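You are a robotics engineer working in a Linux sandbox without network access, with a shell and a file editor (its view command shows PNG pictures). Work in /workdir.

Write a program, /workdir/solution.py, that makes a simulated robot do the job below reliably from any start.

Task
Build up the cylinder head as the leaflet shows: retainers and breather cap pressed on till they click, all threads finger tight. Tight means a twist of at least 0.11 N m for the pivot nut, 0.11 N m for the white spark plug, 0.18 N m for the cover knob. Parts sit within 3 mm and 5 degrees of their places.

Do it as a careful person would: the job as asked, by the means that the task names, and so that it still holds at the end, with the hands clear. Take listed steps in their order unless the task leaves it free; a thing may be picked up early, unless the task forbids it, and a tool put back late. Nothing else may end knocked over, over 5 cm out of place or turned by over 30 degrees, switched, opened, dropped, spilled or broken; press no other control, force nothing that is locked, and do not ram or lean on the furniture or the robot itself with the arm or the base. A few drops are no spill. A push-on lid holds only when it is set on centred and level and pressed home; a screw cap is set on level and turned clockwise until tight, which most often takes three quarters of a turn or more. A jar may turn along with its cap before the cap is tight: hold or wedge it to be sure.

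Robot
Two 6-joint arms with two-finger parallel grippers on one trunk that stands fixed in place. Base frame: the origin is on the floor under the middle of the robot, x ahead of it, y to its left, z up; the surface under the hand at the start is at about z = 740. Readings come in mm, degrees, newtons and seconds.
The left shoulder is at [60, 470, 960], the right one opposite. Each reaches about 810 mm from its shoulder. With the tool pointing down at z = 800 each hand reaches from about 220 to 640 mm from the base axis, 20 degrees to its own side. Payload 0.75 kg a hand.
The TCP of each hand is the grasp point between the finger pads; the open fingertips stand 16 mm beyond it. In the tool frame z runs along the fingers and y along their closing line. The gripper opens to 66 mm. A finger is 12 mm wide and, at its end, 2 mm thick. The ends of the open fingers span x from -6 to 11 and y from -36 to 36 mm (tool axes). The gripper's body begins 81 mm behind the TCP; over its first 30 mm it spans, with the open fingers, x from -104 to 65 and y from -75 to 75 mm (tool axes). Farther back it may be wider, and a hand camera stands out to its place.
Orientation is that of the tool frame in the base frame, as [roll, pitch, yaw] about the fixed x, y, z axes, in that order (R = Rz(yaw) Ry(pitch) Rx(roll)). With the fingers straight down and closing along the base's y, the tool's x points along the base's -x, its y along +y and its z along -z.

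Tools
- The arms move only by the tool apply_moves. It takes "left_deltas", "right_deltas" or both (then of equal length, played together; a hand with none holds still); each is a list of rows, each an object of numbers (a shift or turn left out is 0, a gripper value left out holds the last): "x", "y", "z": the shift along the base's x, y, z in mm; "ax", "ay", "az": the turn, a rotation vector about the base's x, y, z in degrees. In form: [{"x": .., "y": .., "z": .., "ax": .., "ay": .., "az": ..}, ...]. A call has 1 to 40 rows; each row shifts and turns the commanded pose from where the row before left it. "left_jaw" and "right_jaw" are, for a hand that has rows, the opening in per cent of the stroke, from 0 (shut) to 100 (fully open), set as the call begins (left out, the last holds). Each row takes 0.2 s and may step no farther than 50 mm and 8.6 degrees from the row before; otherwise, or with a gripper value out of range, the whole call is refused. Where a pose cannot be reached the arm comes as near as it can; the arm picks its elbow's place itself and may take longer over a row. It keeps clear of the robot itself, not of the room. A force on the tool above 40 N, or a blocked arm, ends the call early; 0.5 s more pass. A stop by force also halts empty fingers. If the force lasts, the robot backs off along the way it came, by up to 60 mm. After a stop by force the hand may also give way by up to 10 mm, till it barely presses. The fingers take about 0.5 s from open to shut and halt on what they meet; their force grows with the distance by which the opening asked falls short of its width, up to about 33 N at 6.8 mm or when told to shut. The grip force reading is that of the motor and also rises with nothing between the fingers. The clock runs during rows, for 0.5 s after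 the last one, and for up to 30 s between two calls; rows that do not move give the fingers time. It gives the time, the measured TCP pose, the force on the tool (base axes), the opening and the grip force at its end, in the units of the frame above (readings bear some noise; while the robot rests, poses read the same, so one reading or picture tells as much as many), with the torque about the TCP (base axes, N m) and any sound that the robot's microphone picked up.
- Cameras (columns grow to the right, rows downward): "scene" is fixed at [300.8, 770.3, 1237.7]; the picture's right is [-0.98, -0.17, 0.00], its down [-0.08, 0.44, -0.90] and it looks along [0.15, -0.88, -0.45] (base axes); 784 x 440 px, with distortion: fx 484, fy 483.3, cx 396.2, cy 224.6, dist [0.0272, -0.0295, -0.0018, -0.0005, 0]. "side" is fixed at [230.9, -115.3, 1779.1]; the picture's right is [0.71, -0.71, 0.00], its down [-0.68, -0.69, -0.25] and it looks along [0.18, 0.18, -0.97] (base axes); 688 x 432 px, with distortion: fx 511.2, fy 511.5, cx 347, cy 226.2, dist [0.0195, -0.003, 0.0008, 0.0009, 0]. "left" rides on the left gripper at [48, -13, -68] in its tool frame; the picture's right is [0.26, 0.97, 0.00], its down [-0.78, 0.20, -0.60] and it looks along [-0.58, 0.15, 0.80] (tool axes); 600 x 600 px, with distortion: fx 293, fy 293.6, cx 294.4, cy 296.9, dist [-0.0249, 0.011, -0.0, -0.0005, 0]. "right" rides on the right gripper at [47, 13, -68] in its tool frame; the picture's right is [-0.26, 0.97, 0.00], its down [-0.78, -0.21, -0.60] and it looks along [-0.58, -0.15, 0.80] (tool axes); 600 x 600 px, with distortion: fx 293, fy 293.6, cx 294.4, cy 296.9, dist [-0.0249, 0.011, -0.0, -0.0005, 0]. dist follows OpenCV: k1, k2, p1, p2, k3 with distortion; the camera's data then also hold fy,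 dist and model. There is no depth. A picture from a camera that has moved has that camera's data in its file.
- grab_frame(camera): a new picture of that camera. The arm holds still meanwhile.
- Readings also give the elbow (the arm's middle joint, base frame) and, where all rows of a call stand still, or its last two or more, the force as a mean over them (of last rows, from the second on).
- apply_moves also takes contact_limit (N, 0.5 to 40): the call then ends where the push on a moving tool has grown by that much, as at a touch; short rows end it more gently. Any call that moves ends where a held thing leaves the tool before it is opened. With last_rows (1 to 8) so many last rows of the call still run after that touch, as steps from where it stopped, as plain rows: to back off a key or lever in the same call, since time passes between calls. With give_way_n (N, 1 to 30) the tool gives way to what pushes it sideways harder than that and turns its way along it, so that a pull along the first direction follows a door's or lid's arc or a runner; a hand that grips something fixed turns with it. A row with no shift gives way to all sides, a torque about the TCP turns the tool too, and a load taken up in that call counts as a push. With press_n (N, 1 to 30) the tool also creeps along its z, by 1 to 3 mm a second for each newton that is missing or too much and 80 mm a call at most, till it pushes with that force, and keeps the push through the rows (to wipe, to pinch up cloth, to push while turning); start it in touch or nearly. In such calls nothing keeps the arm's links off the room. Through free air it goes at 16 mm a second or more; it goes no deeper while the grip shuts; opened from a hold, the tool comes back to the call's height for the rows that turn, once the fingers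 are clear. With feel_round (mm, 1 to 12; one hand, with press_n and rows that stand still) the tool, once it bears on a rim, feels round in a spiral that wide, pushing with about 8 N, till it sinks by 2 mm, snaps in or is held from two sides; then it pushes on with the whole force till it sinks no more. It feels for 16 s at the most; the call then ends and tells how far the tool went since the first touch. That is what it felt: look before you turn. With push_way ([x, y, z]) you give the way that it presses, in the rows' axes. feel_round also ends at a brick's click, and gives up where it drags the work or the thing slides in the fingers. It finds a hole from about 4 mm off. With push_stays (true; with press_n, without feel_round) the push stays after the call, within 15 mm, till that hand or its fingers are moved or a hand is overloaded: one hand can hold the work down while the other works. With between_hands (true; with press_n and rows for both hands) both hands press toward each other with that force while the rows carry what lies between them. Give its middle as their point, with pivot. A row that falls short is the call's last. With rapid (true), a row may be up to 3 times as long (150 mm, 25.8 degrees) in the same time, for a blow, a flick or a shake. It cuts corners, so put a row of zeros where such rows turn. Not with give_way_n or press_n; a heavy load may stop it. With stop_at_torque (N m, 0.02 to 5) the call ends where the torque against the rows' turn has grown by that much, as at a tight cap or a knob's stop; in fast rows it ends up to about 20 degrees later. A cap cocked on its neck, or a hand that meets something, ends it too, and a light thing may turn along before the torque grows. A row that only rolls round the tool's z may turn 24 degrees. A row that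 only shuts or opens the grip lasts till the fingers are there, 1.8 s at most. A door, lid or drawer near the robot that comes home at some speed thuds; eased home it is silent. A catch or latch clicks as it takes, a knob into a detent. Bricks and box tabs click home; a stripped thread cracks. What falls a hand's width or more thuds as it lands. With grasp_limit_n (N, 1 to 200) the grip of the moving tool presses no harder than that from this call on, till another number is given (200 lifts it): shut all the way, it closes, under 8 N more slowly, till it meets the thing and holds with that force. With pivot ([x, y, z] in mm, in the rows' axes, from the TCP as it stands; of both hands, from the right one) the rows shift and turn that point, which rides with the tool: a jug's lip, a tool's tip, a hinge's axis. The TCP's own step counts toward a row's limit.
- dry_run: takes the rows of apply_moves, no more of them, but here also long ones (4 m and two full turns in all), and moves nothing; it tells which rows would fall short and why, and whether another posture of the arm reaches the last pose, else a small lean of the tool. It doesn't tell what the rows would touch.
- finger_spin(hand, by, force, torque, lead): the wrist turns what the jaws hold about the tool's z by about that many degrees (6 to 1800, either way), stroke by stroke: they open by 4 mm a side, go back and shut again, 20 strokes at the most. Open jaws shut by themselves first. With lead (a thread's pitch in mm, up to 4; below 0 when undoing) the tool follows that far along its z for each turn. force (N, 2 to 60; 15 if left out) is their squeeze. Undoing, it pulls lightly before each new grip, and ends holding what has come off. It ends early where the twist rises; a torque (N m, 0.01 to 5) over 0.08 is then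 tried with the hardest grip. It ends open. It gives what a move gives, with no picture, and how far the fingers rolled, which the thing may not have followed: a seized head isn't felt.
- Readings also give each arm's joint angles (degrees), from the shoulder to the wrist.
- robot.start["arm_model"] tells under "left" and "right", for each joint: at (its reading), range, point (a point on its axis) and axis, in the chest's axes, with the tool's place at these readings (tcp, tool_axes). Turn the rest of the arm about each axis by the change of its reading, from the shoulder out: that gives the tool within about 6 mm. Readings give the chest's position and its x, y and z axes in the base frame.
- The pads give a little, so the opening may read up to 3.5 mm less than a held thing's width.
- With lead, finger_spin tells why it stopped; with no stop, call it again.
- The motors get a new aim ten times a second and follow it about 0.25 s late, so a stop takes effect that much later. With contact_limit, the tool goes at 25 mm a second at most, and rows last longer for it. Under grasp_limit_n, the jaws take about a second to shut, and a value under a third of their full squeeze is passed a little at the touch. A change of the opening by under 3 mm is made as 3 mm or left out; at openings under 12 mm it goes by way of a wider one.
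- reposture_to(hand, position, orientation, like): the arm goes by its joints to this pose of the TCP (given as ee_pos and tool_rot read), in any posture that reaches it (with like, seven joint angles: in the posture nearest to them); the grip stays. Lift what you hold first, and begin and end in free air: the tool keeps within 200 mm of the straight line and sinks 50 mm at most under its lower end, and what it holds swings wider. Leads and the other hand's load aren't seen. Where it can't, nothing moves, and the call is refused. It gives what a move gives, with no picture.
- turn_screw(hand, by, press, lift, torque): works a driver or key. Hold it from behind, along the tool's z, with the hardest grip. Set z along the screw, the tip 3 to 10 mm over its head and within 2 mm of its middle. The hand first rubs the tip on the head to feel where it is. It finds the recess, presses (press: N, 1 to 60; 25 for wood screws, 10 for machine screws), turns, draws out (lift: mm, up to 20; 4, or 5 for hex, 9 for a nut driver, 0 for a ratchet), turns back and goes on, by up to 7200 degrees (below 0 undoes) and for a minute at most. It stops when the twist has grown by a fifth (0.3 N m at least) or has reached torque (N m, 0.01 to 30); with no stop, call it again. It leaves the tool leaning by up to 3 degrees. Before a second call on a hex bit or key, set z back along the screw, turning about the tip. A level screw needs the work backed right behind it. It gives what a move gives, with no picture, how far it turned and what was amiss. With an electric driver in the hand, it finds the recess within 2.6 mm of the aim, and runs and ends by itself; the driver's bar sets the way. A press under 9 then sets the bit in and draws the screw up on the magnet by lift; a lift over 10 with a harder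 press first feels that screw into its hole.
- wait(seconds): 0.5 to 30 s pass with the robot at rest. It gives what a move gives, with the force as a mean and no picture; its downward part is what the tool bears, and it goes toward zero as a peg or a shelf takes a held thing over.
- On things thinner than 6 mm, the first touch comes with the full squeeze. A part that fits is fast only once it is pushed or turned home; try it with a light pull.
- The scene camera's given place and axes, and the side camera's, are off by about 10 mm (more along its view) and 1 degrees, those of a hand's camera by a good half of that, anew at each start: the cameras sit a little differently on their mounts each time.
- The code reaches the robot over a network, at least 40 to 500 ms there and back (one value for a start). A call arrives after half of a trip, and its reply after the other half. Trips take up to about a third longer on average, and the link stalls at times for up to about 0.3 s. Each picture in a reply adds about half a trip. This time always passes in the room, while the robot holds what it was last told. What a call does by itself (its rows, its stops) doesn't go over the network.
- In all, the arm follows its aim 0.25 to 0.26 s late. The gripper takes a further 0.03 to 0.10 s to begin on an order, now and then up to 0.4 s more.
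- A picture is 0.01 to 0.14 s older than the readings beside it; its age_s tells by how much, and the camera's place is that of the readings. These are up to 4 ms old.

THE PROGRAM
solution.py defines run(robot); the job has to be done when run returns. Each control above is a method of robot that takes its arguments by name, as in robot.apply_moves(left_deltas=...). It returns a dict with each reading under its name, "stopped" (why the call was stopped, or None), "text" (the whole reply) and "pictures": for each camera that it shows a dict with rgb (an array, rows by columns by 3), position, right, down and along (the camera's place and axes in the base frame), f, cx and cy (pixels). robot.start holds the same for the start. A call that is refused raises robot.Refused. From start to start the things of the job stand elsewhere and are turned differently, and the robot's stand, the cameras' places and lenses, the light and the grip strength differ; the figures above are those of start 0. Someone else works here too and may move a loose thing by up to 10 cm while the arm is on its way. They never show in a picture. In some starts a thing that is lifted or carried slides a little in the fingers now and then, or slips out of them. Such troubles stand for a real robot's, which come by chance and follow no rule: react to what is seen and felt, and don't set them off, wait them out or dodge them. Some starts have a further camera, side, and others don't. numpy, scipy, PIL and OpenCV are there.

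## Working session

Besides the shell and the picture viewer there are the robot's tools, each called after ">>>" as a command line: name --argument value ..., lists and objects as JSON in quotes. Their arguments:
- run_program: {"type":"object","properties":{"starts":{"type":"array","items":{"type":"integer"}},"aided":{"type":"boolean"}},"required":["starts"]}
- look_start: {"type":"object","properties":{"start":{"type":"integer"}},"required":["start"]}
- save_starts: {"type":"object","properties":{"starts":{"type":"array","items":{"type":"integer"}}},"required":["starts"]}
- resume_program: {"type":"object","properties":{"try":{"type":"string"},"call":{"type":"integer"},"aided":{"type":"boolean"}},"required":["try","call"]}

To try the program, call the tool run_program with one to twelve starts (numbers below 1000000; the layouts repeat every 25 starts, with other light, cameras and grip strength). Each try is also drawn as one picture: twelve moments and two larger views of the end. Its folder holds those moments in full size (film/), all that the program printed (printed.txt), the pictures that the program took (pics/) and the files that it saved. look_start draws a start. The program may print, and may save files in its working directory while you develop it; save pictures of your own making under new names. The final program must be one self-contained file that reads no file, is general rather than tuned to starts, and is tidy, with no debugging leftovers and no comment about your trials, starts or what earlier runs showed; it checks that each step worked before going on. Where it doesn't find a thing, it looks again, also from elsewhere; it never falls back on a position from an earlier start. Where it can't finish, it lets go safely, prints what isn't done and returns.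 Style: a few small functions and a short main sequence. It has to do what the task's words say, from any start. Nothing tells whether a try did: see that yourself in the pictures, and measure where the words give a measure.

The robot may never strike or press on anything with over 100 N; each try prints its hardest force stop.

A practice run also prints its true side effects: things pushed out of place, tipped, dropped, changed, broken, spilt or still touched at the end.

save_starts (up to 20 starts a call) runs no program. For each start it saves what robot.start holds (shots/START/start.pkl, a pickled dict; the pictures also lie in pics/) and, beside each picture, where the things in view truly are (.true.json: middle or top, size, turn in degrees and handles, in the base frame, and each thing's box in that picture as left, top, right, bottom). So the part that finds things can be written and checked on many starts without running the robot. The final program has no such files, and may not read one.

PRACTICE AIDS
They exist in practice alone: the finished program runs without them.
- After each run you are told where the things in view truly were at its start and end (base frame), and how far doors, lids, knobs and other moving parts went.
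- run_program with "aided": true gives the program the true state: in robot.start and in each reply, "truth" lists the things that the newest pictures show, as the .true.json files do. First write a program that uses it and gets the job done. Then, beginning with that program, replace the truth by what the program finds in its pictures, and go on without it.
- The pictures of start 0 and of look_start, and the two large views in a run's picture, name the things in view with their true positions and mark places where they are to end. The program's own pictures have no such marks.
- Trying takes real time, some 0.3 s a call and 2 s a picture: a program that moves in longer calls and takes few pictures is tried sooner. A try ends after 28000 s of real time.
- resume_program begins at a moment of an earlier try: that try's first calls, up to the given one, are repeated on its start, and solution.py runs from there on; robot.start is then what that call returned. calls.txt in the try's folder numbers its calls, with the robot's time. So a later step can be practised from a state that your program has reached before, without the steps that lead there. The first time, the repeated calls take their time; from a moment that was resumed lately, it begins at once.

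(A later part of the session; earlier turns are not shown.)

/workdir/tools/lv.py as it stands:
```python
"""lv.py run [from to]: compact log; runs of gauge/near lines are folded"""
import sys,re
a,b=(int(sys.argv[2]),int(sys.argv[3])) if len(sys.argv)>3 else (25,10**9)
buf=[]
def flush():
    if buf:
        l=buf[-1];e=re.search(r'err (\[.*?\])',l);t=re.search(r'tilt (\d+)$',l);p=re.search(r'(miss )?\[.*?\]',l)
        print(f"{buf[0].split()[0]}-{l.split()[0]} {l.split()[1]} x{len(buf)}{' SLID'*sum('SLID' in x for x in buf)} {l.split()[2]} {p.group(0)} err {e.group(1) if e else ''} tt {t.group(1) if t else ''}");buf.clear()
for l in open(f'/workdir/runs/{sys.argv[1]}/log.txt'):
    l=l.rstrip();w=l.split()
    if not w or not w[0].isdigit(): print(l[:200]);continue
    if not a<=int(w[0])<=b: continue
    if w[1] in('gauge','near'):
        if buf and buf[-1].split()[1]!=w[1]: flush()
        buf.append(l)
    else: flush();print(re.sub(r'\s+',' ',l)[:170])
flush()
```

```bash
cd /workdir; python3 tools/lv.py 025_start61 | cut -c1-220 | head -70; cat tools/over.py; cat tools/g3.py
```

```text
26 confirm [-19.7 348.1 0. ] tilt 0.0 yaw -135 0.52 |true [-18. 347. 7.] err [-1.7 1.1 -0.7] yaw 135 tilt 0
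28-28 near x1 0.97 miss [-0.   0.3 -2.9] err [-1.   1.5 -0.7] tt 0
30 weak look right None
30-30 near x1 0.78 miss [ 1.3  2.6 -0.7] err [ 1.2  3.8 -0.6] tt 0
32 weak look right None
32-32 near x1 0.83 miss [-2.2  0.7 -0.4] err [ 0.9  3.1 -0.6] tt 0
34 weak look right None
34-34 near x1 0.84 miss [-0.2  0.4 -0.2] err [ 1.5  2.5 -0.6] tt 0
39-47 gauge x5 0.91 [ 14.7 -20.5 150.9] err [ 1.7 -1.4 -0.8] tt 1
47 OFFSET 3
49-49 gauge x1 0.91 [ 12.8 -19.9 147.6] err [ 2.  -1.9 -1.1] tt 1
49 lowered 0.9535459423709085 F [-3.5, -5.1, 11.4] T [0.02, -0.01, 0.1] gap 12.9
51 PULL plain [13.2 1.9 18.2] F [0.3, 0.4, -4.6] T [0.09, 0.04, -0.11] gap 12.9
52-56 gauge x3 0.90 [ 12.9 -19.5 147.4] err [ 2.  -1.5 -1.3] tt 0
56 lowered 0.7682572803241783 F [-2.4, -3.6, 10.9] T [0.06, -0.14, 0.02] gap 12.9
59-59 gauge x1 0.91 [ 11.1 -14.3 148.3] err [ 0.2 -1.6 -0.4] tt 2
59 twisted F [-4.1, -6.4, 8.5] T [-0.06, -0.16, 0.14] gap 12.9
61 PULL twisted [11.1 -5.5 14.8] F [0.4, -0.2, -4.5] T [0.16, 0.0, -0.03] gap 12.9
62-64 gauge x2 0.90 [ 15.3 -20.3 151.4] err [ 2.4 -1.3 -1.3] tt 0
64 OFFSET 2.2
66-66 gauge x1 0.89 [ 13.1 -19.8 147.4] err [ 2.2 -1.8 -1.3] tt 1
66 lowered 0.8434726254103566 F [-0.1, -0.3, 10.8] T [-0.2, -0.07, 0.02] gap 12.9
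68 PULL plain [12.6 1.9 19.1] F [2.4, 1.5, -3.3] T [0.13, 0.12, 0.05] gap 12.9
69-75 gauge x4 0.89 [ 13.3 -20.3 147.4] err [ 2.3 -1.4 -1.3] tt 1
75 lowered 0.7853042000473067 F [-0.7, -2.9, 11.2] T [-0.06, -0.09, 0.07] gap 12.9
78-78 gauge x1 0.91 [ 10.6 -15.8 148.2] err [ 0.6 -1.1 -0.5] tt 2
78 twisted F [-4.2, -6.8, 9.5] T [-0.06, -0.15, 0.15] gap 12.9
80 PULL twisted [10.7 -6.7 12.6] F [0.4, -0.7, -4.7] T [0.13, 0.07, 0.11] gap 12.9
81-85 gauge x3 0.91 [ 16.2 -20.6 151.2] err [ 2.1 -1.6 -1.5] tt 1
85 OFFSET 1.5
87-87 gauge x1 0.91 [ 13.4 -20.3 147.3] err [ 2.4 -2.4 -1.4] tt 0
87 lowered 0.67217970975355 F [-1.4, -1.2, 10.4] T [-0.09, -0.1, -0.1] gap 12.9
89 PULL plain [13.1 2.4 19.6] F [-0.4, -0.4, -5.3] T [0.21, 0.08, -0.03] gap 12.9
90-96 gauge x4 0.89 [ 13.8 -19.1 147.1] err [ 2.9 -2.2 -1.6] tt 0
96 lowered 0.4631348171787977 F [-0.1, -1.5, 10.4] T [-0.09, 0.02, -0.03] gap 12.9
99-99 gauge x1 0.90 [ 11.6 -13.1 148.2] err [ 0.6 -1.4 -0.6] tt 2
99 twisted F [-3.1, -6.9, 10.3] T [-0.07, -0.15, 0.16] gap 12.9
101 PULL twisted [10.3 -3.6 15.8] F [1.0, 1.7, -3.4] T [0.13, -0.06, -0.02] gap 12.9
102-104 gauge x2 0.91 [ 17.  -20.  150.4] err [ 2.  -2.  -1.3] tt 0
104 OFFSET 0.8
106-106 gauge x1 0.89 [ 14.9 -19.6 147.3] err [ 2.  -1.7 -1.4] tt 0
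106 lowered 0.7099320870730139 F [-2.2, -4.1, 10.7] T [-0.01, -0.04, 0.09] gap 12.9
108 PULL plain [13. 1.1 18.2] F [0.6, -0.4, -4.4] T [0.08, 0.15, 0.06] gap 12.9
109-115 gauge x4 0.87 [ 14.7 -19.6 147.2] err [ 2.8 -1.6 -1.5] tt 0
115 lowered 0.5668539396071708 F [-0.9, -0.8, 8.8] T [-0.09, -0.14, 0.03] gap 12.9
118-118 gauge x1 0.85 [ 12.3 -14.5 148.2] err [ 0.4 -0.8 -0.5] tt 2
118 twisted F [-5.0, -8.1, 8.7] T [-0.09, -0.1, 0.17] gap 12.9
120 PULL twisted [11.3 -6. 15.7] F [-0.8, -0.7, -5.1] T [0.16, -0.03, -0.07] gap 12.9
121-125 gauge x3 0.91 [ 18.4 -19.5 151.1] err [ 2.4 -1.5 -1.6] tt 1
125 OFFSET 0
127-127 gauge x1 0.91 [ 15.7 -19.3 147. ] err [ 2.7 -2.4 -1.7] tt 0
127 lowered 0.41960443747171894 F [2.4, 1.5, 9.8] T [-0.04, -0.01, 0.01] gap 12.9
129 PULL plain [13.2 1.9 19.3] F [-0.5, -0.2, -4.6] T [0.1, 0.09, -0.01] gap 12.9
130-134 gauge x3 0.86 [ 16.2 -19.7 147.3] err [ 2.3 -1.7 -1.4] tt 1
134 lowered 0.6655263032281766 F [-0.6, -1.9, 10.8] T [0.01, -0.16, 0.11] gap 12.9
137-137 gauge x1 0.89 [ 14.3 -14.8 148.3] err [ 0.4 -1.  -0.5] tt 2
137 twisted F [-4.4, -7.0, 10.0] T [-0.05, -0.12, 0.17] gap 12.9
139 PULL twisted [10.7 -5.5 13.5] F [-0.8, -0.5, -5.3] T [0.19, -0.04, -0.01] gap 12.9
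140-140 gauge x1 0.90 [ 25.5 -21.  161.4] err [ 0.2 -0.9 -0.3] tt 2
144 inspect 0.44 False [ 17.5 -20. 145.7] tilt 0.3 yaw -75 |true [ 42. -16. 104.] err [-24.4 -4. 48. ] yaw 13 tilt 95
144 Traceback (most recent call last):
  File "/workdir/dev/harness.py", line 88, in run
    if 'script' in C: return C['script'](team)
                             ~~~~~~~~~~~^^^^^^
  File "<string>", line 3, in script
  File "/workdir/dev/exp1.py", line 50, in main
    if S==61: nut(team,(-1,0,0))
              ~~~^^^^^^^^^^^^^^^
  File "/workdir/dev/exp1.py", line 43, in nut
    let_go(arm,6);inspect(arm,part,about(end[:3,3],-45*Z)@end)
"""over.py run crop scale cols calls...: pictures with the model drawn (crop round the pads; suffix n = no overlay) -> v/a.png"""
import sys; sys.path[:0]=['/workdir/tools','/workdir/dev']
from replay import load,glob,json,pickle
from harness import *
FIX=fixtures()
def draw(p,shape,frame,im,sc,col=(0,0,255)):
    _,uv,_,_=p.outline(shape,frame)
    for u,v in uv: cv2.circle(im,(int((u+.5)*sc),int((v+.5)*sc)),0,col,-1)
def entries(run):
    run=run if '/' in run else '/workdir/runs/'+run
    L=pickle.load(open(f'{run}/log.pkl','rb'));fs=[f for f in sorted(glob.glob(run+'/pics/*.png'),key=lambda f:int(f.split('/')[-1].split('_')[0])) if '/000_' not in f]
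    first=L[0].get('first',0) if L[0]['name']=='note' else 0
    out={};n=first;k=0;G=sum(e['name']=='grab_frame' for e in L);fs=fs[len(fs)-G:]
    for e in L:
        if e['name']!='note': n+=1
        if e['name']=='grab_frame': cur=out[n]=dict(f=fs[k],truth=e['reply'].get('truth'));k+=1
        elif e['name']=='note' and e.get('call') in out: out[e['call']].update(e)
    return out
def picture(e):
    p=load(e['f']);p.pose=e['pose'];hand=[faces(f) for f in fingers(e['gap'],2.2,.5)];p.blind=moved(hand,inv(e['seat']));p.fingers=moved(hand,e['tool']);return p
if __name__=='__main__':
    run,crop,sc,cols=sys.argv[1:5];crop,sc,cols=int(crop),float(sc),int(cols);EE={};ims=[]
    for a in sys.argv[5:]:
        if ':' in a: run,a=a.split(':')
        E=EE[run]=EE.get(run) or entries(run);e=E[int(a.rstrip('n'))];p=picture(e)
        im=cv2.resize((255*(p.rgb[:,:,::-1]/255.)**.65).astype(np.uint8),None,fx=sc,fy=sc,interpolation=cv2.INTER_CUBIC)
        if a[-1]!='n':
            draw(p,FIX,inv(e['pose']),im,sc,(0,255,0))
            for name,f in e['parts']: draw(p,KINDS[name].shape,inv(e['pose'])@f,im,sc,(255,255,0))
            if e['held']: draw(p,KINDS[e['held']].shape,inv(e['seat'])@e['hold'],im,sc)
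        c=p.pixels(apply(inv(e['seat']),(apply(e['hold'],KINDS[e['held']].middle)+PAD)/2 if e['held'] else PAD+20*Z));u,v=np.clip(c-crop/2,0,600-crop)
        im=im[int(v*sc):int(v*sc)+int(crop*sc),int(u*sc):int(u*sc)+int(crop*sc)][::-1,::-1].copy();cv2.putText(im,a,(4,14),0,.5,(0,255,255));ims.append(im)
    ims+=[ims[0]*0]*(-len(ims)%cols);cv2.imwrite('/workdir/v/a.png',np.vstack([np.hstack(ims[k:k+cols]) for k in range(0,len(ims),cols)]))
"""g3.py run...: replay the in-hand tracking offline and compare with the truth"""
import sys; sys.path[:0]=['/workdir/tools']
from over import *
SC=[0]
HOOK[0]=lambda tag,*a: SC.__setitem__(0,a[0]) if tag=='scale' else None
def chains(run):
    E=entries(run);cur=[];L=pickle.load(open(f'/workdir/runs/{run}/log.pkl','rb'));n=0;pri={}
    for e in L:
        if e['name']!='note': n+=1
        elif 'pose' in e and 'call' in e: pri[e['call']]=e['hold']
    for n,e in sorted(E.items()):
        if e.get('held'): cur.append((n,e,pri[n]))
        elif cur: yield cur;cur=[]
    if cur: yield cur
class A: pass
for run in sys.argv[1:]:
    W.H=None;cnt=Counter()
    for e in entries(run).values():
        for t in things(e['truth']):
            if 'cyl' in t['name'] and W.H is None: W.H=np.r_[t['centre'][:2],750];W.yaw=t['yaw']+90
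    for ch in chains(run):
        k=KINDS[ch[0][1]['held']];cnt[k]+=1
        if cnt[k]>3: continue
        a=A();a.grasp=a.hold=ch[0][2];a.share=.75;a.held=A();a.held.kind=k;o=[];old=[];tl=[];sc=[];sh=[]
        for i,(n,e,_) in enumerate(ch[:8]):
            p=picture(e);S=Scene(TUB);p.blind=moved(p.fingers+S.fixtures.solids+[s for nm,f in e['parts'] for s in moved(KINDS[nm].shape.solids,f)],inv(p.pose));a.tool=e['tool'];a.look=lambda part:p
            share=gauge(a,i==0)
            for t in things(e['truth']):
                if 'cyl' in t['name']: W.H=np.r_[t['centre'][:2],750];W.yaw=t['yaw']+90
            c=[t for t in things(e['truth']) if NAMES.get(t['name']) is k];at=apply(a.tool@a.hold,k.middle)
            if c:
                t=min(c,key=lambda t:norm(work(t['centre'])-at));o.append(at-work(t['centre']));old.append(apply(a.tool@e['hold'],k.middle)-work(t['centre']));tl.append((angle((a.tool@a.hold)[:3,2],Z),t['tilt']));sc.append(SC[0]);sh.append(share)
        if o: print(run[-2:],ch[0][0],k.name.split()[-1][:6].ljust(6),len(o),'new',np.mean(o[1:] or o,0),'last',o[-1],'old',np.mean(old[1:] or old,0),f'scale {100*np.mean(sc):.0f}% share {min(sh):.2f} tilt',np.round(tl[-1]))
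```

```bash
cd /workdir; python3 tools/over.py 025_start61 600 1.3 2 47 59 2>&1 | tail -3
```

```text
(no output)
```

View /workdir/v/a.png

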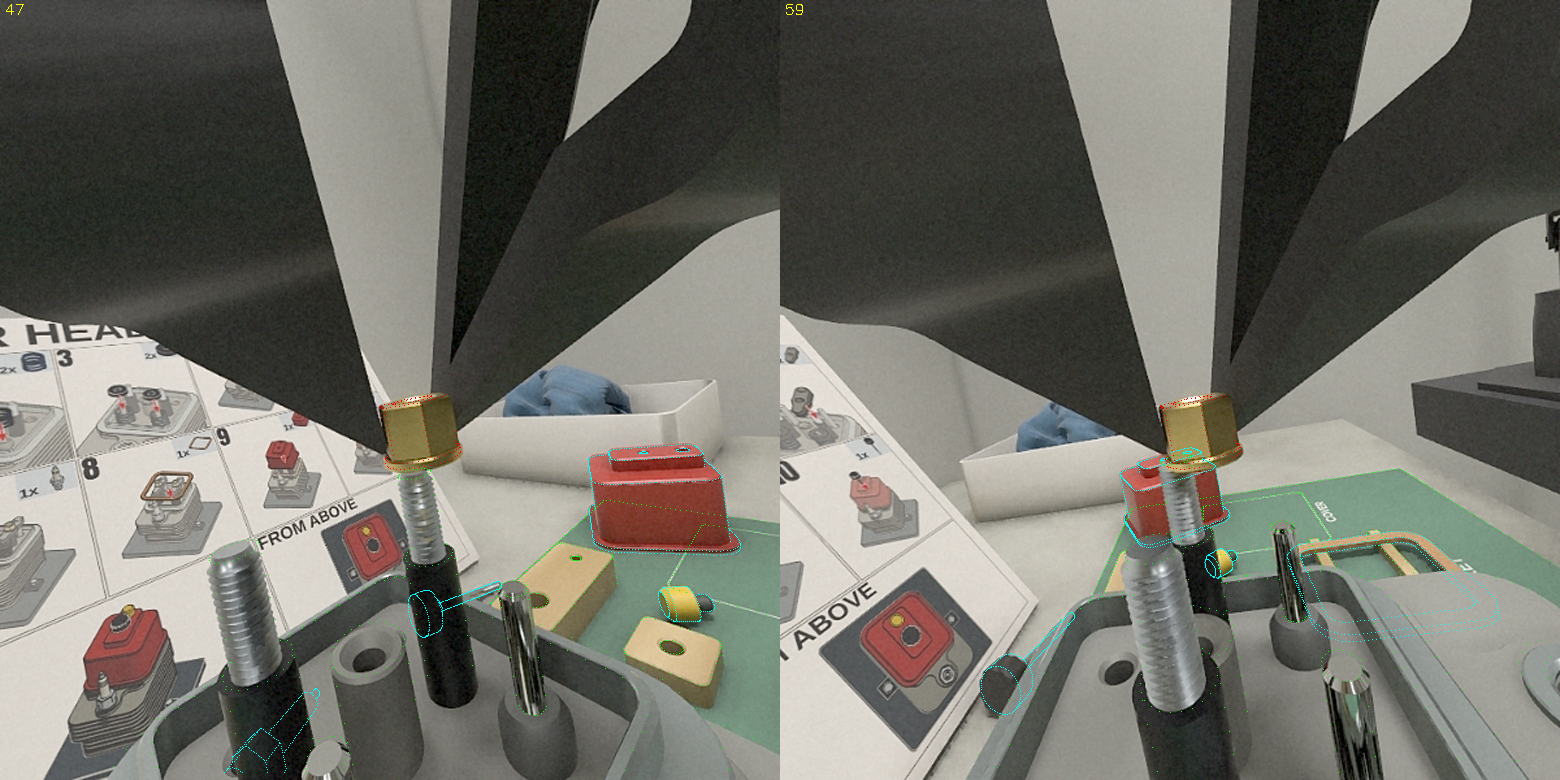

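```bash
cd /workdir; python3 tools/lv.py 025_start53 | cut -c1-200 | head -70; cat tools/stub.py
```

```text
27 confirm [ 57.2 313.2 0. ] tilt 0.0 yaw -50 0.55 |true [ 57. 312. 7.] err [ 0.2 1.2 -0.7] yaw 160 tilt 0
29 weak look left None
29-29 near x1 0.94 miss [ 1.  -0.   4.1] err [ 0.2  1.2 -0.7] tt 0
31 weak look left None
31-31 near x1 0.93 miss [-1.   0.5  1.6] err [-0.3  1.4 -0.7] tt 0
33 weak look left None
33-33 near x1 0.85 miss [ 0.2 -1.5  1.8] err [-0.3  1.2 -0.7] tt 0
35 weak look left None
35-35 near x1 0.90 miss [1.8 0.4 1.1] err [-0.1  1.1 -0.7] tt 0
37 weak look left None
37-37 near x1 0.91 miss [-0.7 -0.3 -0. ] err [-0.2  1.2 -0.7] tt 0
40-44 gauge x3 0.92 [ 18.5  23.1 151.2] err [ 0.4  0.1 -0.5] tt 2
44 OFFSET 3
46-46 gauge x1 0.92 [ 18.   23.6 148.7] err [-0.1  0.5  0. ] tt 2
46 lowered 2.125618421605452 F [-5.2, 4.9, 6.0] T [-0.11, -0.08, -0.07] gap 13.2
48 PULL plain [ 1.2 -0.4 9.5] F [1.1, -0.6, -4.3] T [-0.11, -0.05, -0.03] gap 13.2
49-55 gauge x4 0.91 [ 17.6  23.6 148.7] err [ 0.6  0.6 -0. ] tt 2
55 lowered 2.071845037890313 F [3.1, -3.2, 10.8] T [0.11, 0.06, -0.11] gap 13.2
58-58 gauge x1 0.92 [ 18.4  25.1 148.6] err [ 0.2  0.2 -0.1] tt 2
58 twisted F [9.1, -8.4, 3.8] T [-0.02, 0.11, 0.12] gap 13.2
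60 PULL twisted [ 1.6 -0.1 8.4] F [3.6, -2.6, -3.7] T [0.09, 0.07, -0.06] gap 13.2
61-69 gauge x5 0.96 [ 18.5  22.5 150.9] err [0.3 0.5 0.1] tt 1
69 OFFSET 2.2
71-71 gauge x1 0.92 [ 17.4  23.3 148.6] err [ 0.2  0.3 -0.1] tt 1
71 lowered 1.979855704870289 F [3.8, -2.5, 10.6] T [0.02, 0.11, -0.02] gap 13.2
73 PULL plain [0.4 0. 9.1] F [1.7, -1.6, -3.0] T [0.06, 0.12, -0.07] gap 13.2
74-80 gauge x4 0.94 [ 17.3  22.7 148.5] err [ 0.1  0.7 -0.2] tt 1
80 lowered 1.8582039044648866 F [5.1, -4.0, 11.4] T [0.04, 0.09, 0.0] gap 13.2
83-83 gauge x1 0.86 [ 18.8  22.8 148.4] err [ 0.5  0.1 -0.3] tt 1
83 twisted F [4.4, -5.4, 5.5] T [0.03, -0.08, 0.11] gap 13.2
85 PULL twisted [ 0.8 -0.7 5.5] F [0.6, -2.1, -4.7] T [0.05, 0.09, -0.02] gap 13.2
86-90 gauge x3 0.95 [ 17.4  21.6 151.1] err [0.5 0.5 0.4] tt 3
90 OFFSET 1.5
92-92 gauge x1 0.91 [ 18.1  20.5 146.4] err [ 0.1  0.3 -0.3] tt 0
92 lowered -0.16024380143210237 F [-1.5, 1.0, 5.2] T [-0.05, 0.04, 0.02] gap 13.3
94 PULL plain [ 1. -0.7 8.2] F [1.4, -1.0, -2.9] T [0.05, 0.1, -0.13] gap 13.3
95-99 gauge x3 0.86 [ 18.   20.5 146.7] err [ 0.   0.4 -0. ] tt 0
99 lowered 0.10054302834353734 F [4.2, -3.5, 8.4] T [-0.01, 0.07, -0.11] gap 13.3
102-102 gauge x1 0.88 [ 18.2  20.8 146.2] err [ 0.   0.6 -0.5] tt 0
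102 twisted F [6.7, -5.6, 0.8] T [-0.24, 0.17, 0.1] gap 13.3
104 PULL twisted [-0.2 -0.1 0.1] F [-4.8, 4.7, -16.4] T [-0.31, -0.01, -0.04] gap 13.3
105-105 gauge x1 0.87 [ 18.2  20.7 146.3] err [ 0.1  0.6 -0.4] tt 0
109 inspect 0.87 True [ 18.2 20.3 146.1] tilt 0.8 yaw -60 |true [ 18. 20. 153.] err [ 0.1 0.4 -0.6] yaw 91 tilt 0
"""stub.py S [fail rate]: run the dev harness on a kinematic stand-in with faked sight, to catch slips in the code"""
import sys,os; sys.path[:0]=['/workdir/tools','/workdir/dev']
import p1,harness,job,find,arm as armmod,kin,plan
from harness import *
S=int(sys.argv[1]);RATE=float(sys.argv[2]) if len(sys.argv)>2 else 0;L=S%25;rng=np.random.default_rng(S)
os.makedirs(f'/tmp/stub/x_start{S}',exist_ok=True);os.chdir(f'/tmp/stub/x_start{S}')
ARMS,SCENE,H=p1.team_for(L);START=pickle.load(open(f'/workdir/shots/{L}/start.pkl','rb'))
bad=lambda k=1: rng.random()<RATE*k
class Fake:
    class Refused(Exception): pass
    def __init__(s):
        s.start=START;s.t=0;s.sh={a.side:a.shoulder for a in ARMS};s.gap={a.side:66. for a in ARMS};s.cmd={};s.q={};s.width=0
        for h in s.sh:
            r,p,y=START[h+'_tool_rot'];s.cmd[h]=pose(START[h+'_ee_pos']-s.sh[h],turn(y*Z)@turn(p*Y)@turn(r*X));s.q[h]=inverse(s.cmd[h])
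    def reply(s,stop=None,heard=None):
        r=dict(stopped=stop,heard=heard,time_s=s.t,text='')
        for h,q in s.q.items():
            T=forward(q);r[h+'_ee_pos']=T[:3,3]+s.sh[h];r[h+'_tool_rot']=Rotation.from_matrix(T[:3,:3]).as_euler('xyz',degrees=True)
            r[h+'_joint angles']=list(np.insert(q*((-1,1,1,-1,1,-1) if h=='left' else 1),2,0));r[h+'_finger_gap']=s.gap[h];r[h+'_gripper_force']=0;r[h+'_force']=r[h+'_wrist_torque']=[0,0,0]
        return r
    def settle(s,h):
        q=inverse(s.cmd[h]);q=q-sag(q);d=q-s.q[h];s.q[h]=np.clip(s.q[h]+np.sign(d)*np.maximum(np.abs(d)-SLACK,0),*LIMITS.T)
    def reposture_to(s,hand,position,orientation,like):
        s.cmd[hand]=pose(position-s.sh[hand],Rotation.from_euler('xyz',orientation,degrees=True).as_matrix());s.settle(hand);s.t+=1.5;return s.reply()
    def wait(s,seconds): return s.reply()
    def apply_moves(s,**k):
        h='left' if 'left_deltas' in k else 'right';rows=k[h+'_deltas'];assert 1<=len(rows)<=40;m=3 if k.get('rapid') else 1;stop=heard=None
        for r in rows:
            v=np.array([r.get(c,0) for c in('x','y','z','ax','ay','az')])
            if norm(v[:3])>50*m or norm(v[3:])>8.6*m: print('REFUSED',v);raise s.Refused('row too long')
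        fr=sys._getframe();names=[]
        while fr: names.append(fr.f_code.co_name);loc=fr;s.__dict__.setdefault('F',{})[fr.f_code.co_name]=fr.f_locals;fr=fr.f_back
        if h+'_jaw' in k:
            g=k[h+'_jaw']*.66;a=next(a for a in W.team.arms if a.side==h) if W.team else None
            s.gap[h]=g if g>0 else (0 if bad() else s.F['take']['grasp'].width-1) if 'take' in names else s.gap[h] if a and a.held else 8 if 'pull' in ' '.join(names) or 'drag' in names else 0
        if 'stop_at_torque' in k and 'tighten' in names and (s.F['tighten']['part'].pose-s.F['tighten']['part'].goal)[2,3]<.1: rows=rows[:5];stop='the torque grew by the amount asked'
        if 'press' in names and s.F['press'].get('force',0)>=17 and 'rise' not in names and 'relax' not in names and not bad(3): heard='snap'
        if bad(.1): rows=rows[:len(rows)//2];stop='the force on the tool passed its limit'
        for r in rows:
            v=np.array([r.get(c,0) for c in('x','y','z','ax','ay','az')]);s.cmd[h]=pose(s.cmd[h][:3,3]+v[:3],turn(v[3:])@s.cmd[h][:3,:3]);s.settle(h)
        s.t+=.2*len(rows)+.7;return s.reply(stop,heard)
    def grab_frame(s,camera):
        d=dict(START['pictures'][camera])
        if camera in s.q:
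            T=pose(s.sh[camera])@forward(s.q[camera])@next(a.mount for a in ARMS if a.side==camera);d.update(position=T[:3,3],right=T[:3,0],down=T[:3,1],along=T[:3,2])
        s.t+=.5;return dict(pictures={camera:d},stopped=None)
def patch(name,f):
    for m in(job,find,armmod,plan,harness):
        if hasattr(m,name): setattr(m,name,f)
patch('find_board',lambda p:pose(H))
patch('refit',lambda kind,frame,*a,**k:(frame,.2 if bad(.3) else .85))
patch('track',lambda kind,frame,*a,**k:(lifted(frame,6),.6,True) if bad(.4) else (frame,.85,False))
Calibration.learn=lambda *a,**k:.9
def place_leaflet(s,p):
    if not s.leaflet_found: s.stand,s.leaflet_found=SCENE.stand,True
def locate(s,parts,*a,**k):
    for p in parts:
        n=s.parts.index(p);f=SCENE.parts[n].pose if p.pose is None else p.pose
        if p.pose is None and p.last_seen is not None and p.kind is ROD: f=resting(ROD,np.array([[-130.,100]]),LYING[None])[0][0]
        p.lose()
        if not bad() and f is not None: p.pose=settled(p.kind,f) if f is not SCENE.parts[n].pose else f
Scene.place_leaflet,Scene.locate,Scene.shows=place_leaflet,locate,lambda *a:not bad()
W.H=H;harness.run(Fake());print(open('log.txt').read().splitlines()[-1])
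```

```bash
cd /workdir; grep -h -E "== |inspect|caught|SETBACK|tight" runs/022*/log.txt runs/023*/log.txt | cut -c1-190 | awk '/==/{p=$3;next}{print p,$0}' | sort -s -k1,1 | head -120
```

```text
arm#6 1289  inspect 0.79 True [ 17.5  20.  129. ] tilt 0.7 yaw 0 |true [ 20.  20. 135.] err [-0.5 -0.1  0.7] yaw 0 tilt 0
arm#6 958  inspect 0.66 False [ 15.9  27.7 137.6] tilt 9.1 yaw -10 |true [ 20.  20. 135.] err [-2.9  6.7  9.4] yaw -32 tilt 0
arm#6 958 !! SETBACK arm the rocker arm does not sit right F [8.9, -15.8, 0.0] T [0.0, -0.02, -0.13] gap 23.2  
arm#6 982   caught [ 20.7  20.7 157.5] roll 56.4 F [-8.8, -10.2, 3.7] T [0.11, 0.01, 0.09] gap 17.3  
arm#6 988   caught [ 18.3  21.6 155.6] roll 57.5 F [2.9, 3.6, 10.2] T [-0.17, 0.25, 0.0] gap 17.3  
arm#6 998   caught [ 22.6  21.4 157.6] roll 57.3 F [-0.5, -0.3, 7.1] T [-0.1, 0.16, 0.05] gap 17.3  
arm#6 1010   caught [ 17.6  21.1 155.1] roll 58.8 F [-0.2, 1.1, 4.2] T [-0.11, 0.2, 0.08] gap 17.3  
arm#6 1018   caught [ 20.1  20.8 157.6] roll 58.2 F [-6.9, -8.6, 4.9] T [-0.08, 0.15, 0.01] gap 17.3  
arm#6 1026   caught [ 20.8  19.  157.5] roll 57.2 F [-5.7, -7.0, 3.5] T [0.11, 0.04, 0.04] gap 17.3  
arm#6 1036   caught [ 23.3  20.4 156.6] roll 57.3 F [5.4, 8.0, 10.2] T [-0.15, 0.19, 0.12] gap 17.3  
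arm#6 1050  inspect 0.64 True [ 17.5  19.7 128.7] tilt 0.4 yaw 1 |true [ 20.  19. 135.] err [-0.5  0.8  0.3] yaw 0 tilt 0
arm#6 976  inspect 0.80 True [ 17.7  20.2 129. ] tilt 1.6 yaw 0 |true [ 20.  21. 135.] err [-0.3 -0.6  0.6] yaw 0 tilt 0
arm#7 968  inspect 0.73 True [ 17.9 -20.1 129.2] tilt 1.6 yaw 0 |true [ 20. -20. 135.] err [-0.  -0.2  0.8] yaw 0 tilt 0
arm#7 827   caught [ 18.  -20.8 137.4] roll -51.4 F [-1.4, 1.9, 7.4] T [0.11, 0.05, -0.06] gap 17.5  
arm#7 843   caught [ 19.  -20.9 155.2] roll -52.5 F [-11.0, 12.5, 4.4] T [-0.06, 0.05, -0.11] gap 17.5  
arm#7 849   caught [ 23.1 -20.5 157.2] roll -52.3 F [-5.1, 5.6, 6.9] T [0.16, 0.18, -0.09] gap 17.5  
arm#7 859   caught [ 17.9 -20.3 137.3] roll -53.5 F [-8.3, 10.1, 5.0] T [-0.01, -0.16, -0.06] gap 17.5  
arm#7 867   caught [ 21.6 -19.7 157.2] roll -53.1 F [-3.1, 2.6, 6.2] T [0.1, 0.05, -0.15] gap 17.5  
arm#7 873   caught [ 21.7 -21.7 156.9] roll -53.3 F [-9.8, 11.8, 4.3] T [0.01, 0.04, -0.09] gap 17.5  
arm#7 879   caught [ 23.7 -20.  156.8] roll -54.1 F [-9.7, 12.8, 6.5] T [-0.05, -0.01, -0.16] gap 17.5  
arm#7 889   caught [ 18.8 -20.6 155. ] roll -56.5 F [-0.4, -0.6, 6.3] T [0.17, 0.2, -0.08] gap 17.5  
arm#7 895   caught [ 21.7 -18.  157. ] roll -56.0 F [-4.7, 5.2, 6.2] T [0.19, 0.06, -0.05] gap 17.5  
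arm#7 901   caught [ 21.8 -23.2 157. ] roll -56.8 F [-1.4, 2.0, 6.7] T [0.08, 0.07, -0.11] gap 17.5  
arm#7 903 !! SETBACK arm the rocker arm does not go in F [1.1, -2.2, -4.6] T [-0.1, -0.05, 0.02] gap 17.5  
arm#7 937   caught [ 21.4 -21.1 154. ] roll -53.2 F [-6.7, 7.5, 3.8] T [-0.06, 0.02, -0.1] gap 17.5  
arm#7 943   caught [ 20.5 -21.  153. ] roll -53.5 F [-6.9, 7.8, 5.3] T [-0.08, 0.08, -0.16] gap 17.5  
arm#7 951   caught [ 21.4 -21.3 153.8] roll -54.1 F [-5.6, 5.8, 6.9] T [0.11, 0.19, -0.1] gap 17.5  
arm#7 969   caught [ 19.5 -20.1 135.4] roll -55.5 F [-5.0, 9.2, 3.2] T [-0.05, -0.11, -0.12] gap 17.5  
arm#7 977   caught [ 22.8 -19.7 155.2] roll -54.4 F [-9.1, 11.4, 4.8] T [0.08, 0.16, -0.09] gap 17.5  
arm#7 983   caught [ 22.4 -21.9 155.1] roll -54.3 F [-9.5, 10.9, 3.0] T [0.02, -0.03, -0.12] gap 17.5  
arm#7 993   caught [ 26.1 -21.4 154.9] roll -55.2 F [-1.2, 1.0, 7.5] T [0.11, 0.17, -0.07] gap 17.5  
arm#7 1003   caught [ 21.1 -20.9 153.8] roll -58.4 F [-3.1, 4.4, 6.0] T [0.06, 0.11, -0.06] gap 17.5  
arm#7 1011   caught [ 23.6 -18.  154.9] roll -56.6 F [-5.2, 6.6, 5.2] T [0.05, 0.1, -0.05] gap 17.5  
arm#7 1023   caught [ 23.2 -22.1 155.1] roll -58.2 F [-7.3, 10.9, 3.3] T [-0.02, -0.05, 0.03] gap 17.5  
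arm#7 1025 !! SETBACK arm the rocker arm does not go in F [1.3, -0.8, -4.5] T [-0.08, -0.05, -0.01] gap 17.5  
arm#7 1035 !! SETBACK arm the rocker arm is not where it was F [7.0, -10.4, 0.5] T [-0.01, 0.08, -0.05] gap 65.7  
arm#7 1054 !! SETBACK arm it is unclear how the rocker arm lies F [11.4, 10.7, -3.4] T [-0.13, 0.13, -0.05] gap 66.1  
arm#7 1064 !! SETBACK arm it is unclear how the rocker arm lies F [-5.2, -3.1, 2.2] T [0.02, -0.04, -0.08] gap 66.1  
arm#7 1075 !! SETBACK arm row 15 steps farther than a row can; nothing moved F [-0.4, -0.3, -5.2] T [0.09, -0.08, 0.04] gap 9.5  
arm#7 1115 !! SETBACK arm it is unclear how the rocker arm lies F [-4.8, -8.5, 1.4] T [-0.11, 0.05, -0.07] gap 66.1  
arm#7 1138   caught [ 19.3 -20.8 152.3] roll -52.7 F [-4.7, 5.1, 9.0] T [0.19, 0.22, -0.09] gap 17.5  
arm#7 1152   caught [ 22.  -21.1 153.8] roll -52.5 F [-2.8, 3.6, 8.4] T [0.12, 0.19, -0.08] gap 17.5  
arm#7 1160   caught [ 24.1 -20.4 153.6] roll -53.1 F [-0.5, 0.2, 9.1] T [0.12, 0.2, -0.08] gap 17.5  
arm#7 1168   caught [ 21.6 -20.3 153.4] roll -52.7 F [-2.6, 2.6, 8.6] T [0.15, 0.17, -0.11] gap 17.5  
arm#7 1174   caught [ 23.5 -18.9 153.2] roll -52.7 F [-9.2, 9.6, 7.4] T [0.15, 0.18, -0.11] gap 17.5  
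arm#7 1184   caught [ 23.2 -20.8 153.1] roll -55.6 F [-9.0, 11.2, 7.1] T [0.02, 0.04, -0.12] gap 17.5  
arm#7 1190   caught [ 25.8 -20.3 152.9] roll -57.6 F [-9.2, 10.8, 6.4] T [0.04, 0.05, -0.1] gap 17.5  
arm#7 1200   caught [ 19.8 -20.4 151.7] roll -62.8 F [-8.2, 9.6, 5.4] T [0.02, -0.08, 0.02] gap 17.5  
arm#7 1216   caught [ 24.8 -18.5 153.3] roll -63.1 F [-3.3, 5.4, 6.8] T [0.2, 0.15, -0.04] gap 17.5  
arm#7 1224   caught [ 24.7 -22.  153.3] roll -62.6 F [-5.1, 6.8, 7.2] T [0.21, 0.12, -0.04] gap 17.5  
arm#7 1226 !! SETBACK arm the rocker arm does not go in F [2.1, -2.7, -4.1] T [0.03, 0.13, 0.09] gap 17.5  
arm#7 1237 !! SETBACK arm the rocker arm is not where it was F [9.6, -12.5, 0.4] T [0.07, 0.08, -0.01] gap 65.4  
cap#14 361 !! SETBACK cap the breather cap is not where it was F [-6.8, -1.9, 1.5] T [-0.04, 0.06, 0.08] gap 65.8  
cap#14 399  inspect 0.98 False [ 48.   -1.9 156.6] tilt 0.2 yaw 121 |true [ 46.   0. 170.] err [ 2.  -1.9 -1.4] yaw 154 tilt 0
cap#14 399 !! SETBACK cap the breather cap does not sit right F [-0.5, -0.4, -5.1] T [-0.09, -0.14, -0.07] gap 22.6  
cap#14 422   caught [ 44.1  -0.3 182.9] roll 48.4 F [-6.7, -4.2, 6.4] T [-0.1, 0.04, -0.07] gap 16.5  
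cap#14 436  inspect 0.80 True [ 45.4   2.1 161.9] tilt 0.7 yaw -15 |true [ 46.   1. 171.] err [-0.7  1.1  2.9] yaw 154 tilt 0
cap#14 173 !! SETBACK cap the fingers did not close on the breather cap F [-2.3, -0.6, 6.3] T [0.09, -0.02, -0.01] gap 14.4  
cap#14 214   caught [ 45.7  -1.6 176.4] roll 78.1 F [-1.1, 1.0, 9.7] T [0.31, 0.01, 0.11] gap 16.6  snap
cap#14 228   caught [ 43.8  -2.7 178. ] roll 81.7 F [-5.0, 0.0, 7.6] T [0.24, -0.19, -0.21] gap 16.6  
cap#14 236   caught [ 46.1  -2.1 176.3] roll 85.8 F [-5.5, -1.4, 7.5] T [0.3, 0.13, -0.05] gap 16.6  
cap#14 252   caught [ 46.2  -6.3 177.7] roll 89.5 F [-3.0, -1.0, 6.5] T [-0.02, -0.06, -0.02] gap 16.6  
cap#14 260   caught [ 46.   -1.2 176.5] roll 94.7 F [-0.9, 1.4, 7.7] T [0.02, 0.11, -0.1] gap 16.6  
cap#14 272   caught [ 45.9  -4.2 177.7] roll 95.6 F [1.7, 1.0, 8.5] T [0.02, 0.27, 0.02] gap 16.6  
cap#14 284   caught [ 46.5  -1.5 176.7] roll 98.9 F [2.1, 1.7, 8.8] T [-0.12, 0.2, 0.0] gap 16.6  
cap#14 294   caught [ 45.9  -4.6 177.8] roll 100.4 F [-1.6, 0.3, 7.7] T [0.04, 0.16, -0.08] gap 16.6  
cap#14 304   caught [ 46.1  -1.2 176.4] roll 101.0 F [-3.5, -0.6, 6.8] T [-0.02, 0.18, -0.1] gap 16.6  
cap#14 312   caught [ 45.8  -1.5 177.3] roll 101.0 F [5.4, 7.4, 7.2] T [0.17, 0.06, -0.12] gap 16.6  
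cap#14 314 !! SETBACK cap the breather cap does not go in F [4.7, 3.0, -3.2] T [-0.07, -0.02, 0.11] gap 16.6  
cap#14 325 !! SETBACK cap the breather cap is not where it was F [-11.6, -7.9, -4.4] T [0.13, -0.06, -0.07] gap 65.5  thud, thud, thud
cap#14 354 !! SETBACK cap no hand can take the breather cap F [-8.0, -4.6, -1.4] T [0.03, -0.08, -0.05] gap 66.0  
cap#14 355 !! SETBACK cap no hand can take the breather cap F [2.7, 1.7, 0.0] T [0.04, -0.14, -0.09] gap 66.0  
cap#14 356 !! SETBACK cap no hand can take the breather cap F [-5.7, -1.9, -1.2] T [-0.02, -0.12, -0.03] gap 66.0  
cap#14 357 !! SETBACK cap no hand can take the breather cap F [5.9, 3.2, 0.6] T [-0.06, -0.05, -0.03] gap 66.0  
cap#14 359 !! SETBACK cap no hand can take the breather cap F [-1.2, -0.4, -0.7] T [0.02, -0.14, -0.01] gap 66.0  
cap#14 360 !! SETBACK cap no hand can take the breather cap F [-1.5, -1.1, -0.5] T [0.02, -0.11, -0.06] gap 66.0  
cover#12 249  inspect 0.90 True [ 17.5  -0.4 102.2] tilt 0.5 yaw 0 |true [ 18.  -1. 135.] err [-0.6  0.9 -0.3] yaw 0 tilt 0
cover#12 143  inspect 0.92 True [ 18.    0.3 102.3] tilt 0.4 yaw 0 |true [ 18.   0. 135.] err [ 0.1  0.5 -0.2] yaw 0 tilt 0
gasket#11 165 !! SETBACK gasket stopped in row 3 (right hand): the held thing left the tool; the commanded pose is now the measured one F [-2.8, -0.4, -0.8] T [0.03, -0.07, 0.01] gap 0.0 stopped in ro
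gasket#11 216  inspect 0.81 True [18.5 -0.2 99.3] tilt 0.6 yaw 179 |true [ 18.   0. 100.] err [ 0.6 -0.2  1.3] yaw 0 tilt 0
gasket#11 199   caught [ 65.2   2.2 117.8] roll -58.6 F [1.0, 2.1, 2.9] T [-0.14, 0.08, -0.06] gap 7.3  
gasket#11 215   caught [ 66.1   1.9 116.6] roll -58.3 F [-0.5, 0.1, 2.5] T [-0.15, 0.04, 0.05] gap 7.3  
gasket#11 231   caught [ 66.    1.5 118.2] roll -58.7 F [1.6, 1.5, 3.6] T [-0.14, 0.02, -0.02] gap 7.3  
gasket#11 247   caught [ 66.4  -0.1 118.9] roll -58.1 F [0.3, 1.8, 3.5] T [-0.12, 0.06, -0.09] gap 7.3  
gasket#11 263   caught [ 66.9   0.5 116.2] roll -59.2 F [0.9, 1.9, 3.0] T [-0.06, 0.11, -0.06] gap 7.3  
gasket#11 279   caught [ 64.4   1.1 114.6] roll -56.7 F [-1.0, -0.1, 2.4] T [-0.12, 0.09, -0.09] gap 7.3  
gasket#11 295   caught [ 64.1   2.5 124.5] roll -57.8 F [3.0, 1.7, -0.1] T [0.11, -0.06, -0.04] gap 7.3  
gasket#11 311   caught [ 65.4   0.2 125.1] roll -59.5 F [-2.5, 0.6, 2.0] T [-0.12, 0.02, -0.03] gap 7.3  
gasket#11 327   caught [ 64.9   0.8 117.1] roll -58.9 F [2.7, 2.0, 2.7] T [-0.11, 0.09, -0.07] gap 7.3  
gasket#11 343   caught [ 66.6   1.1 118. ] roll -56.9 F [-1.0, -1.9, 2.5] T [-0.13, 0.06, 0.03] gap 7.3  
gasket#11 345 !! SETBACK gasket the gasket does not go in F [-1.2, -0.4, -4.8] T [-0.03, -0.11, -0.06] gap 7.3  
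gasket#11 176   caught [ 66.    3.1 125.8] roll -48.8 F [6.9, 6.8, 1.8] T [-0.11, 0.1, -0.04] gap 7.3  
gasket#11 192   caught [ 66.1   2.6 123.7] roll -49.6 F [12.5, 11.2, 0.3] T [-0.11, 0.03, -0.07] gap 7.3  
gasket#11 208   caught [ 64.9   3.3 121.1] roll -48.5 F [12.1, 11.0, -1.2] T [-0.16, 0.01, -0.06] gap 7.3  
gasket#11 224   caught [ 64.7   3.6 125.4] roll -48.9 F [3.6, 3.6, 3.5] T [-0.02, 0.12, -0.08] gap 7.3  
gasket#11 240   caught [ 64.7   3.4 120.4] roll -49.0 F [10.2, 9.7, 0.5] T [-0.1, 0.03, -0.06] gap 7.3  
gasket#11 256   caught [ 65.8   3.3 119.6] roll -48.6 F [0.3, 0.4, 2.7] T [-0.06, -0.02, -0.07] gap 7.3  
gasket#11 272   caught [ 64.7   3.5 123. ] roll -48.9 F [13.1, 11.8, -0.3] T [-0.08, 0.05, -0.09] gap 7.3  
gasket#11 288   caught [ 64.4   4.8 125. ] roll -49.4 F [2.0, 2.8, 3.7] T [-0.13, 0.07, -0.06] gap 7.3  
gasket#11 304   caught [ 64.2   3.  123.4] roll -49.2 F [12.7, 11.6, -1.1] T [-0.12, 0.06, -0.09] gap 7.3  
gasket#11 320   caught [ 65.5   4.  125.7] roll -49.4 F [1.4, 2.1, 3.7] T [-0.12, 0.01, -0.11] gap 7.3  
gasket#11 322 !! SETBACK gasket the gasket does not go in F [-5.7, -5.7, -3.8] T [0.01, -0.11, 0.03] gap 7.3  
gasket#11 122  inspect 0.83 True [18.6 -0.2 99.3] tilt 0.4 yaw 179 |true [ 18.   0. 100.] err [ 0.7 -0.2  1.3] yaw 0 tilt 0
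knob#13 284  inspect 0.85 True [ 18.6   0.  115.9] tilt 1.3 yaw -15 |true [ 18.  -1. 154.] err [-0.2  1.2 -0.2] yaw -149 tilt 0
knob#13 359  tight [ 18.    0.  110.3] tilt 0.0 yaw -15 |true [ 18.   0. 148.] err [0.  0.  0.3] yaw 96 tilt 0
knob#13 155 !! SETBACK knob a pose is out of reach F [11.7, 3.4, 6.2] T [-0.24, 0.1, 0.01] gap 37.4  
knob#13 157 !! SETBACK knob no hand can take the cover knob F [-3.4, -0.1, 1.2] T [0.07, -0.08, -0.11] gap 37.9  
knob#13 158 !! SETBACK knob no hand can take the cover knob F [-3.2, -1.5, -0.1] T [0.09, -0.06, -0.1] gap 37.9  
knob#13 159 !! SETBACK knob no hand can take the cover knob F [-2.0, -1.4, 1.3] T [0.1, -0.06, -0.07] gap 37.9  
knob#13 160 !! SETBACK knob no hand can take the cover knob F [-1.5, 0.0, 0.8] T [0.05, -0.06, -0.06] gap 37.9  
knob#13 161 !! SETBACK knob no hand can take the cover knob F [-1.3, -0.1, 1.5] T [0.03, -0.04, -0.03] gap 37.9  
knob#13 162 !! SETBACK knob no hand can take the cover knob F [-1.4, -1.6, 1.3] T [0.04, -0.04, -0.01] gap 37.9  
knob#13 163 !! SETBACK knob no hand can take the cover knob F [-1.2, -1.9, 0.1] T [0.01, 0.0, -0.04] gap 37.9  
knob#13 164 !! SETBACK knob no hand can take the cover knob F [-1.3, 0.9, 0.7] T [0.04, -0.05, 0.0] gap 37.9  
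nut#8 1321  inspect 0.85 True [ 18.3  20.2 145.2] tilt 1.4 yaw -62 |true [ 18.  20. 153.] err [ 0.2  0.3 -1.5] yaw 88 tilt 0
nut#8 1367  tight [ 18.1  19.8 138.7] tilt 0.2 yaw -83 0.94 True |true [ 18.  20. 145.] err [ 0.  -0.2 -0. ] yaw 67 tilt 0
nut#8 1078  inspect 0.56 False [ 10.6  22.6 154.9] tilt 3.1 yaw -62 |true [  4. 104.   7.] err [  6.7 -81.7 154.2] yaw -167 tilt 180
nut#8 1078 !! SETBACK nut the pivot nut does not sit right F [-11.9, 12.9, -3.4] T [-0.09, -0.07, -0.06] gap 19.4  
nut#8 1090 !! SETBACK nut the pivot nut is not under the hand F [0.0, -1.2, 2.7] T [0.1, 0.1, 0.04] gap 26.0  
nut#8 1103 !! SETBACK nut the pivot nut is not under the hand F [-4.9, 7.8, -0.6] T [-0.1, -0.07, -0.06] gap 26.0  
```

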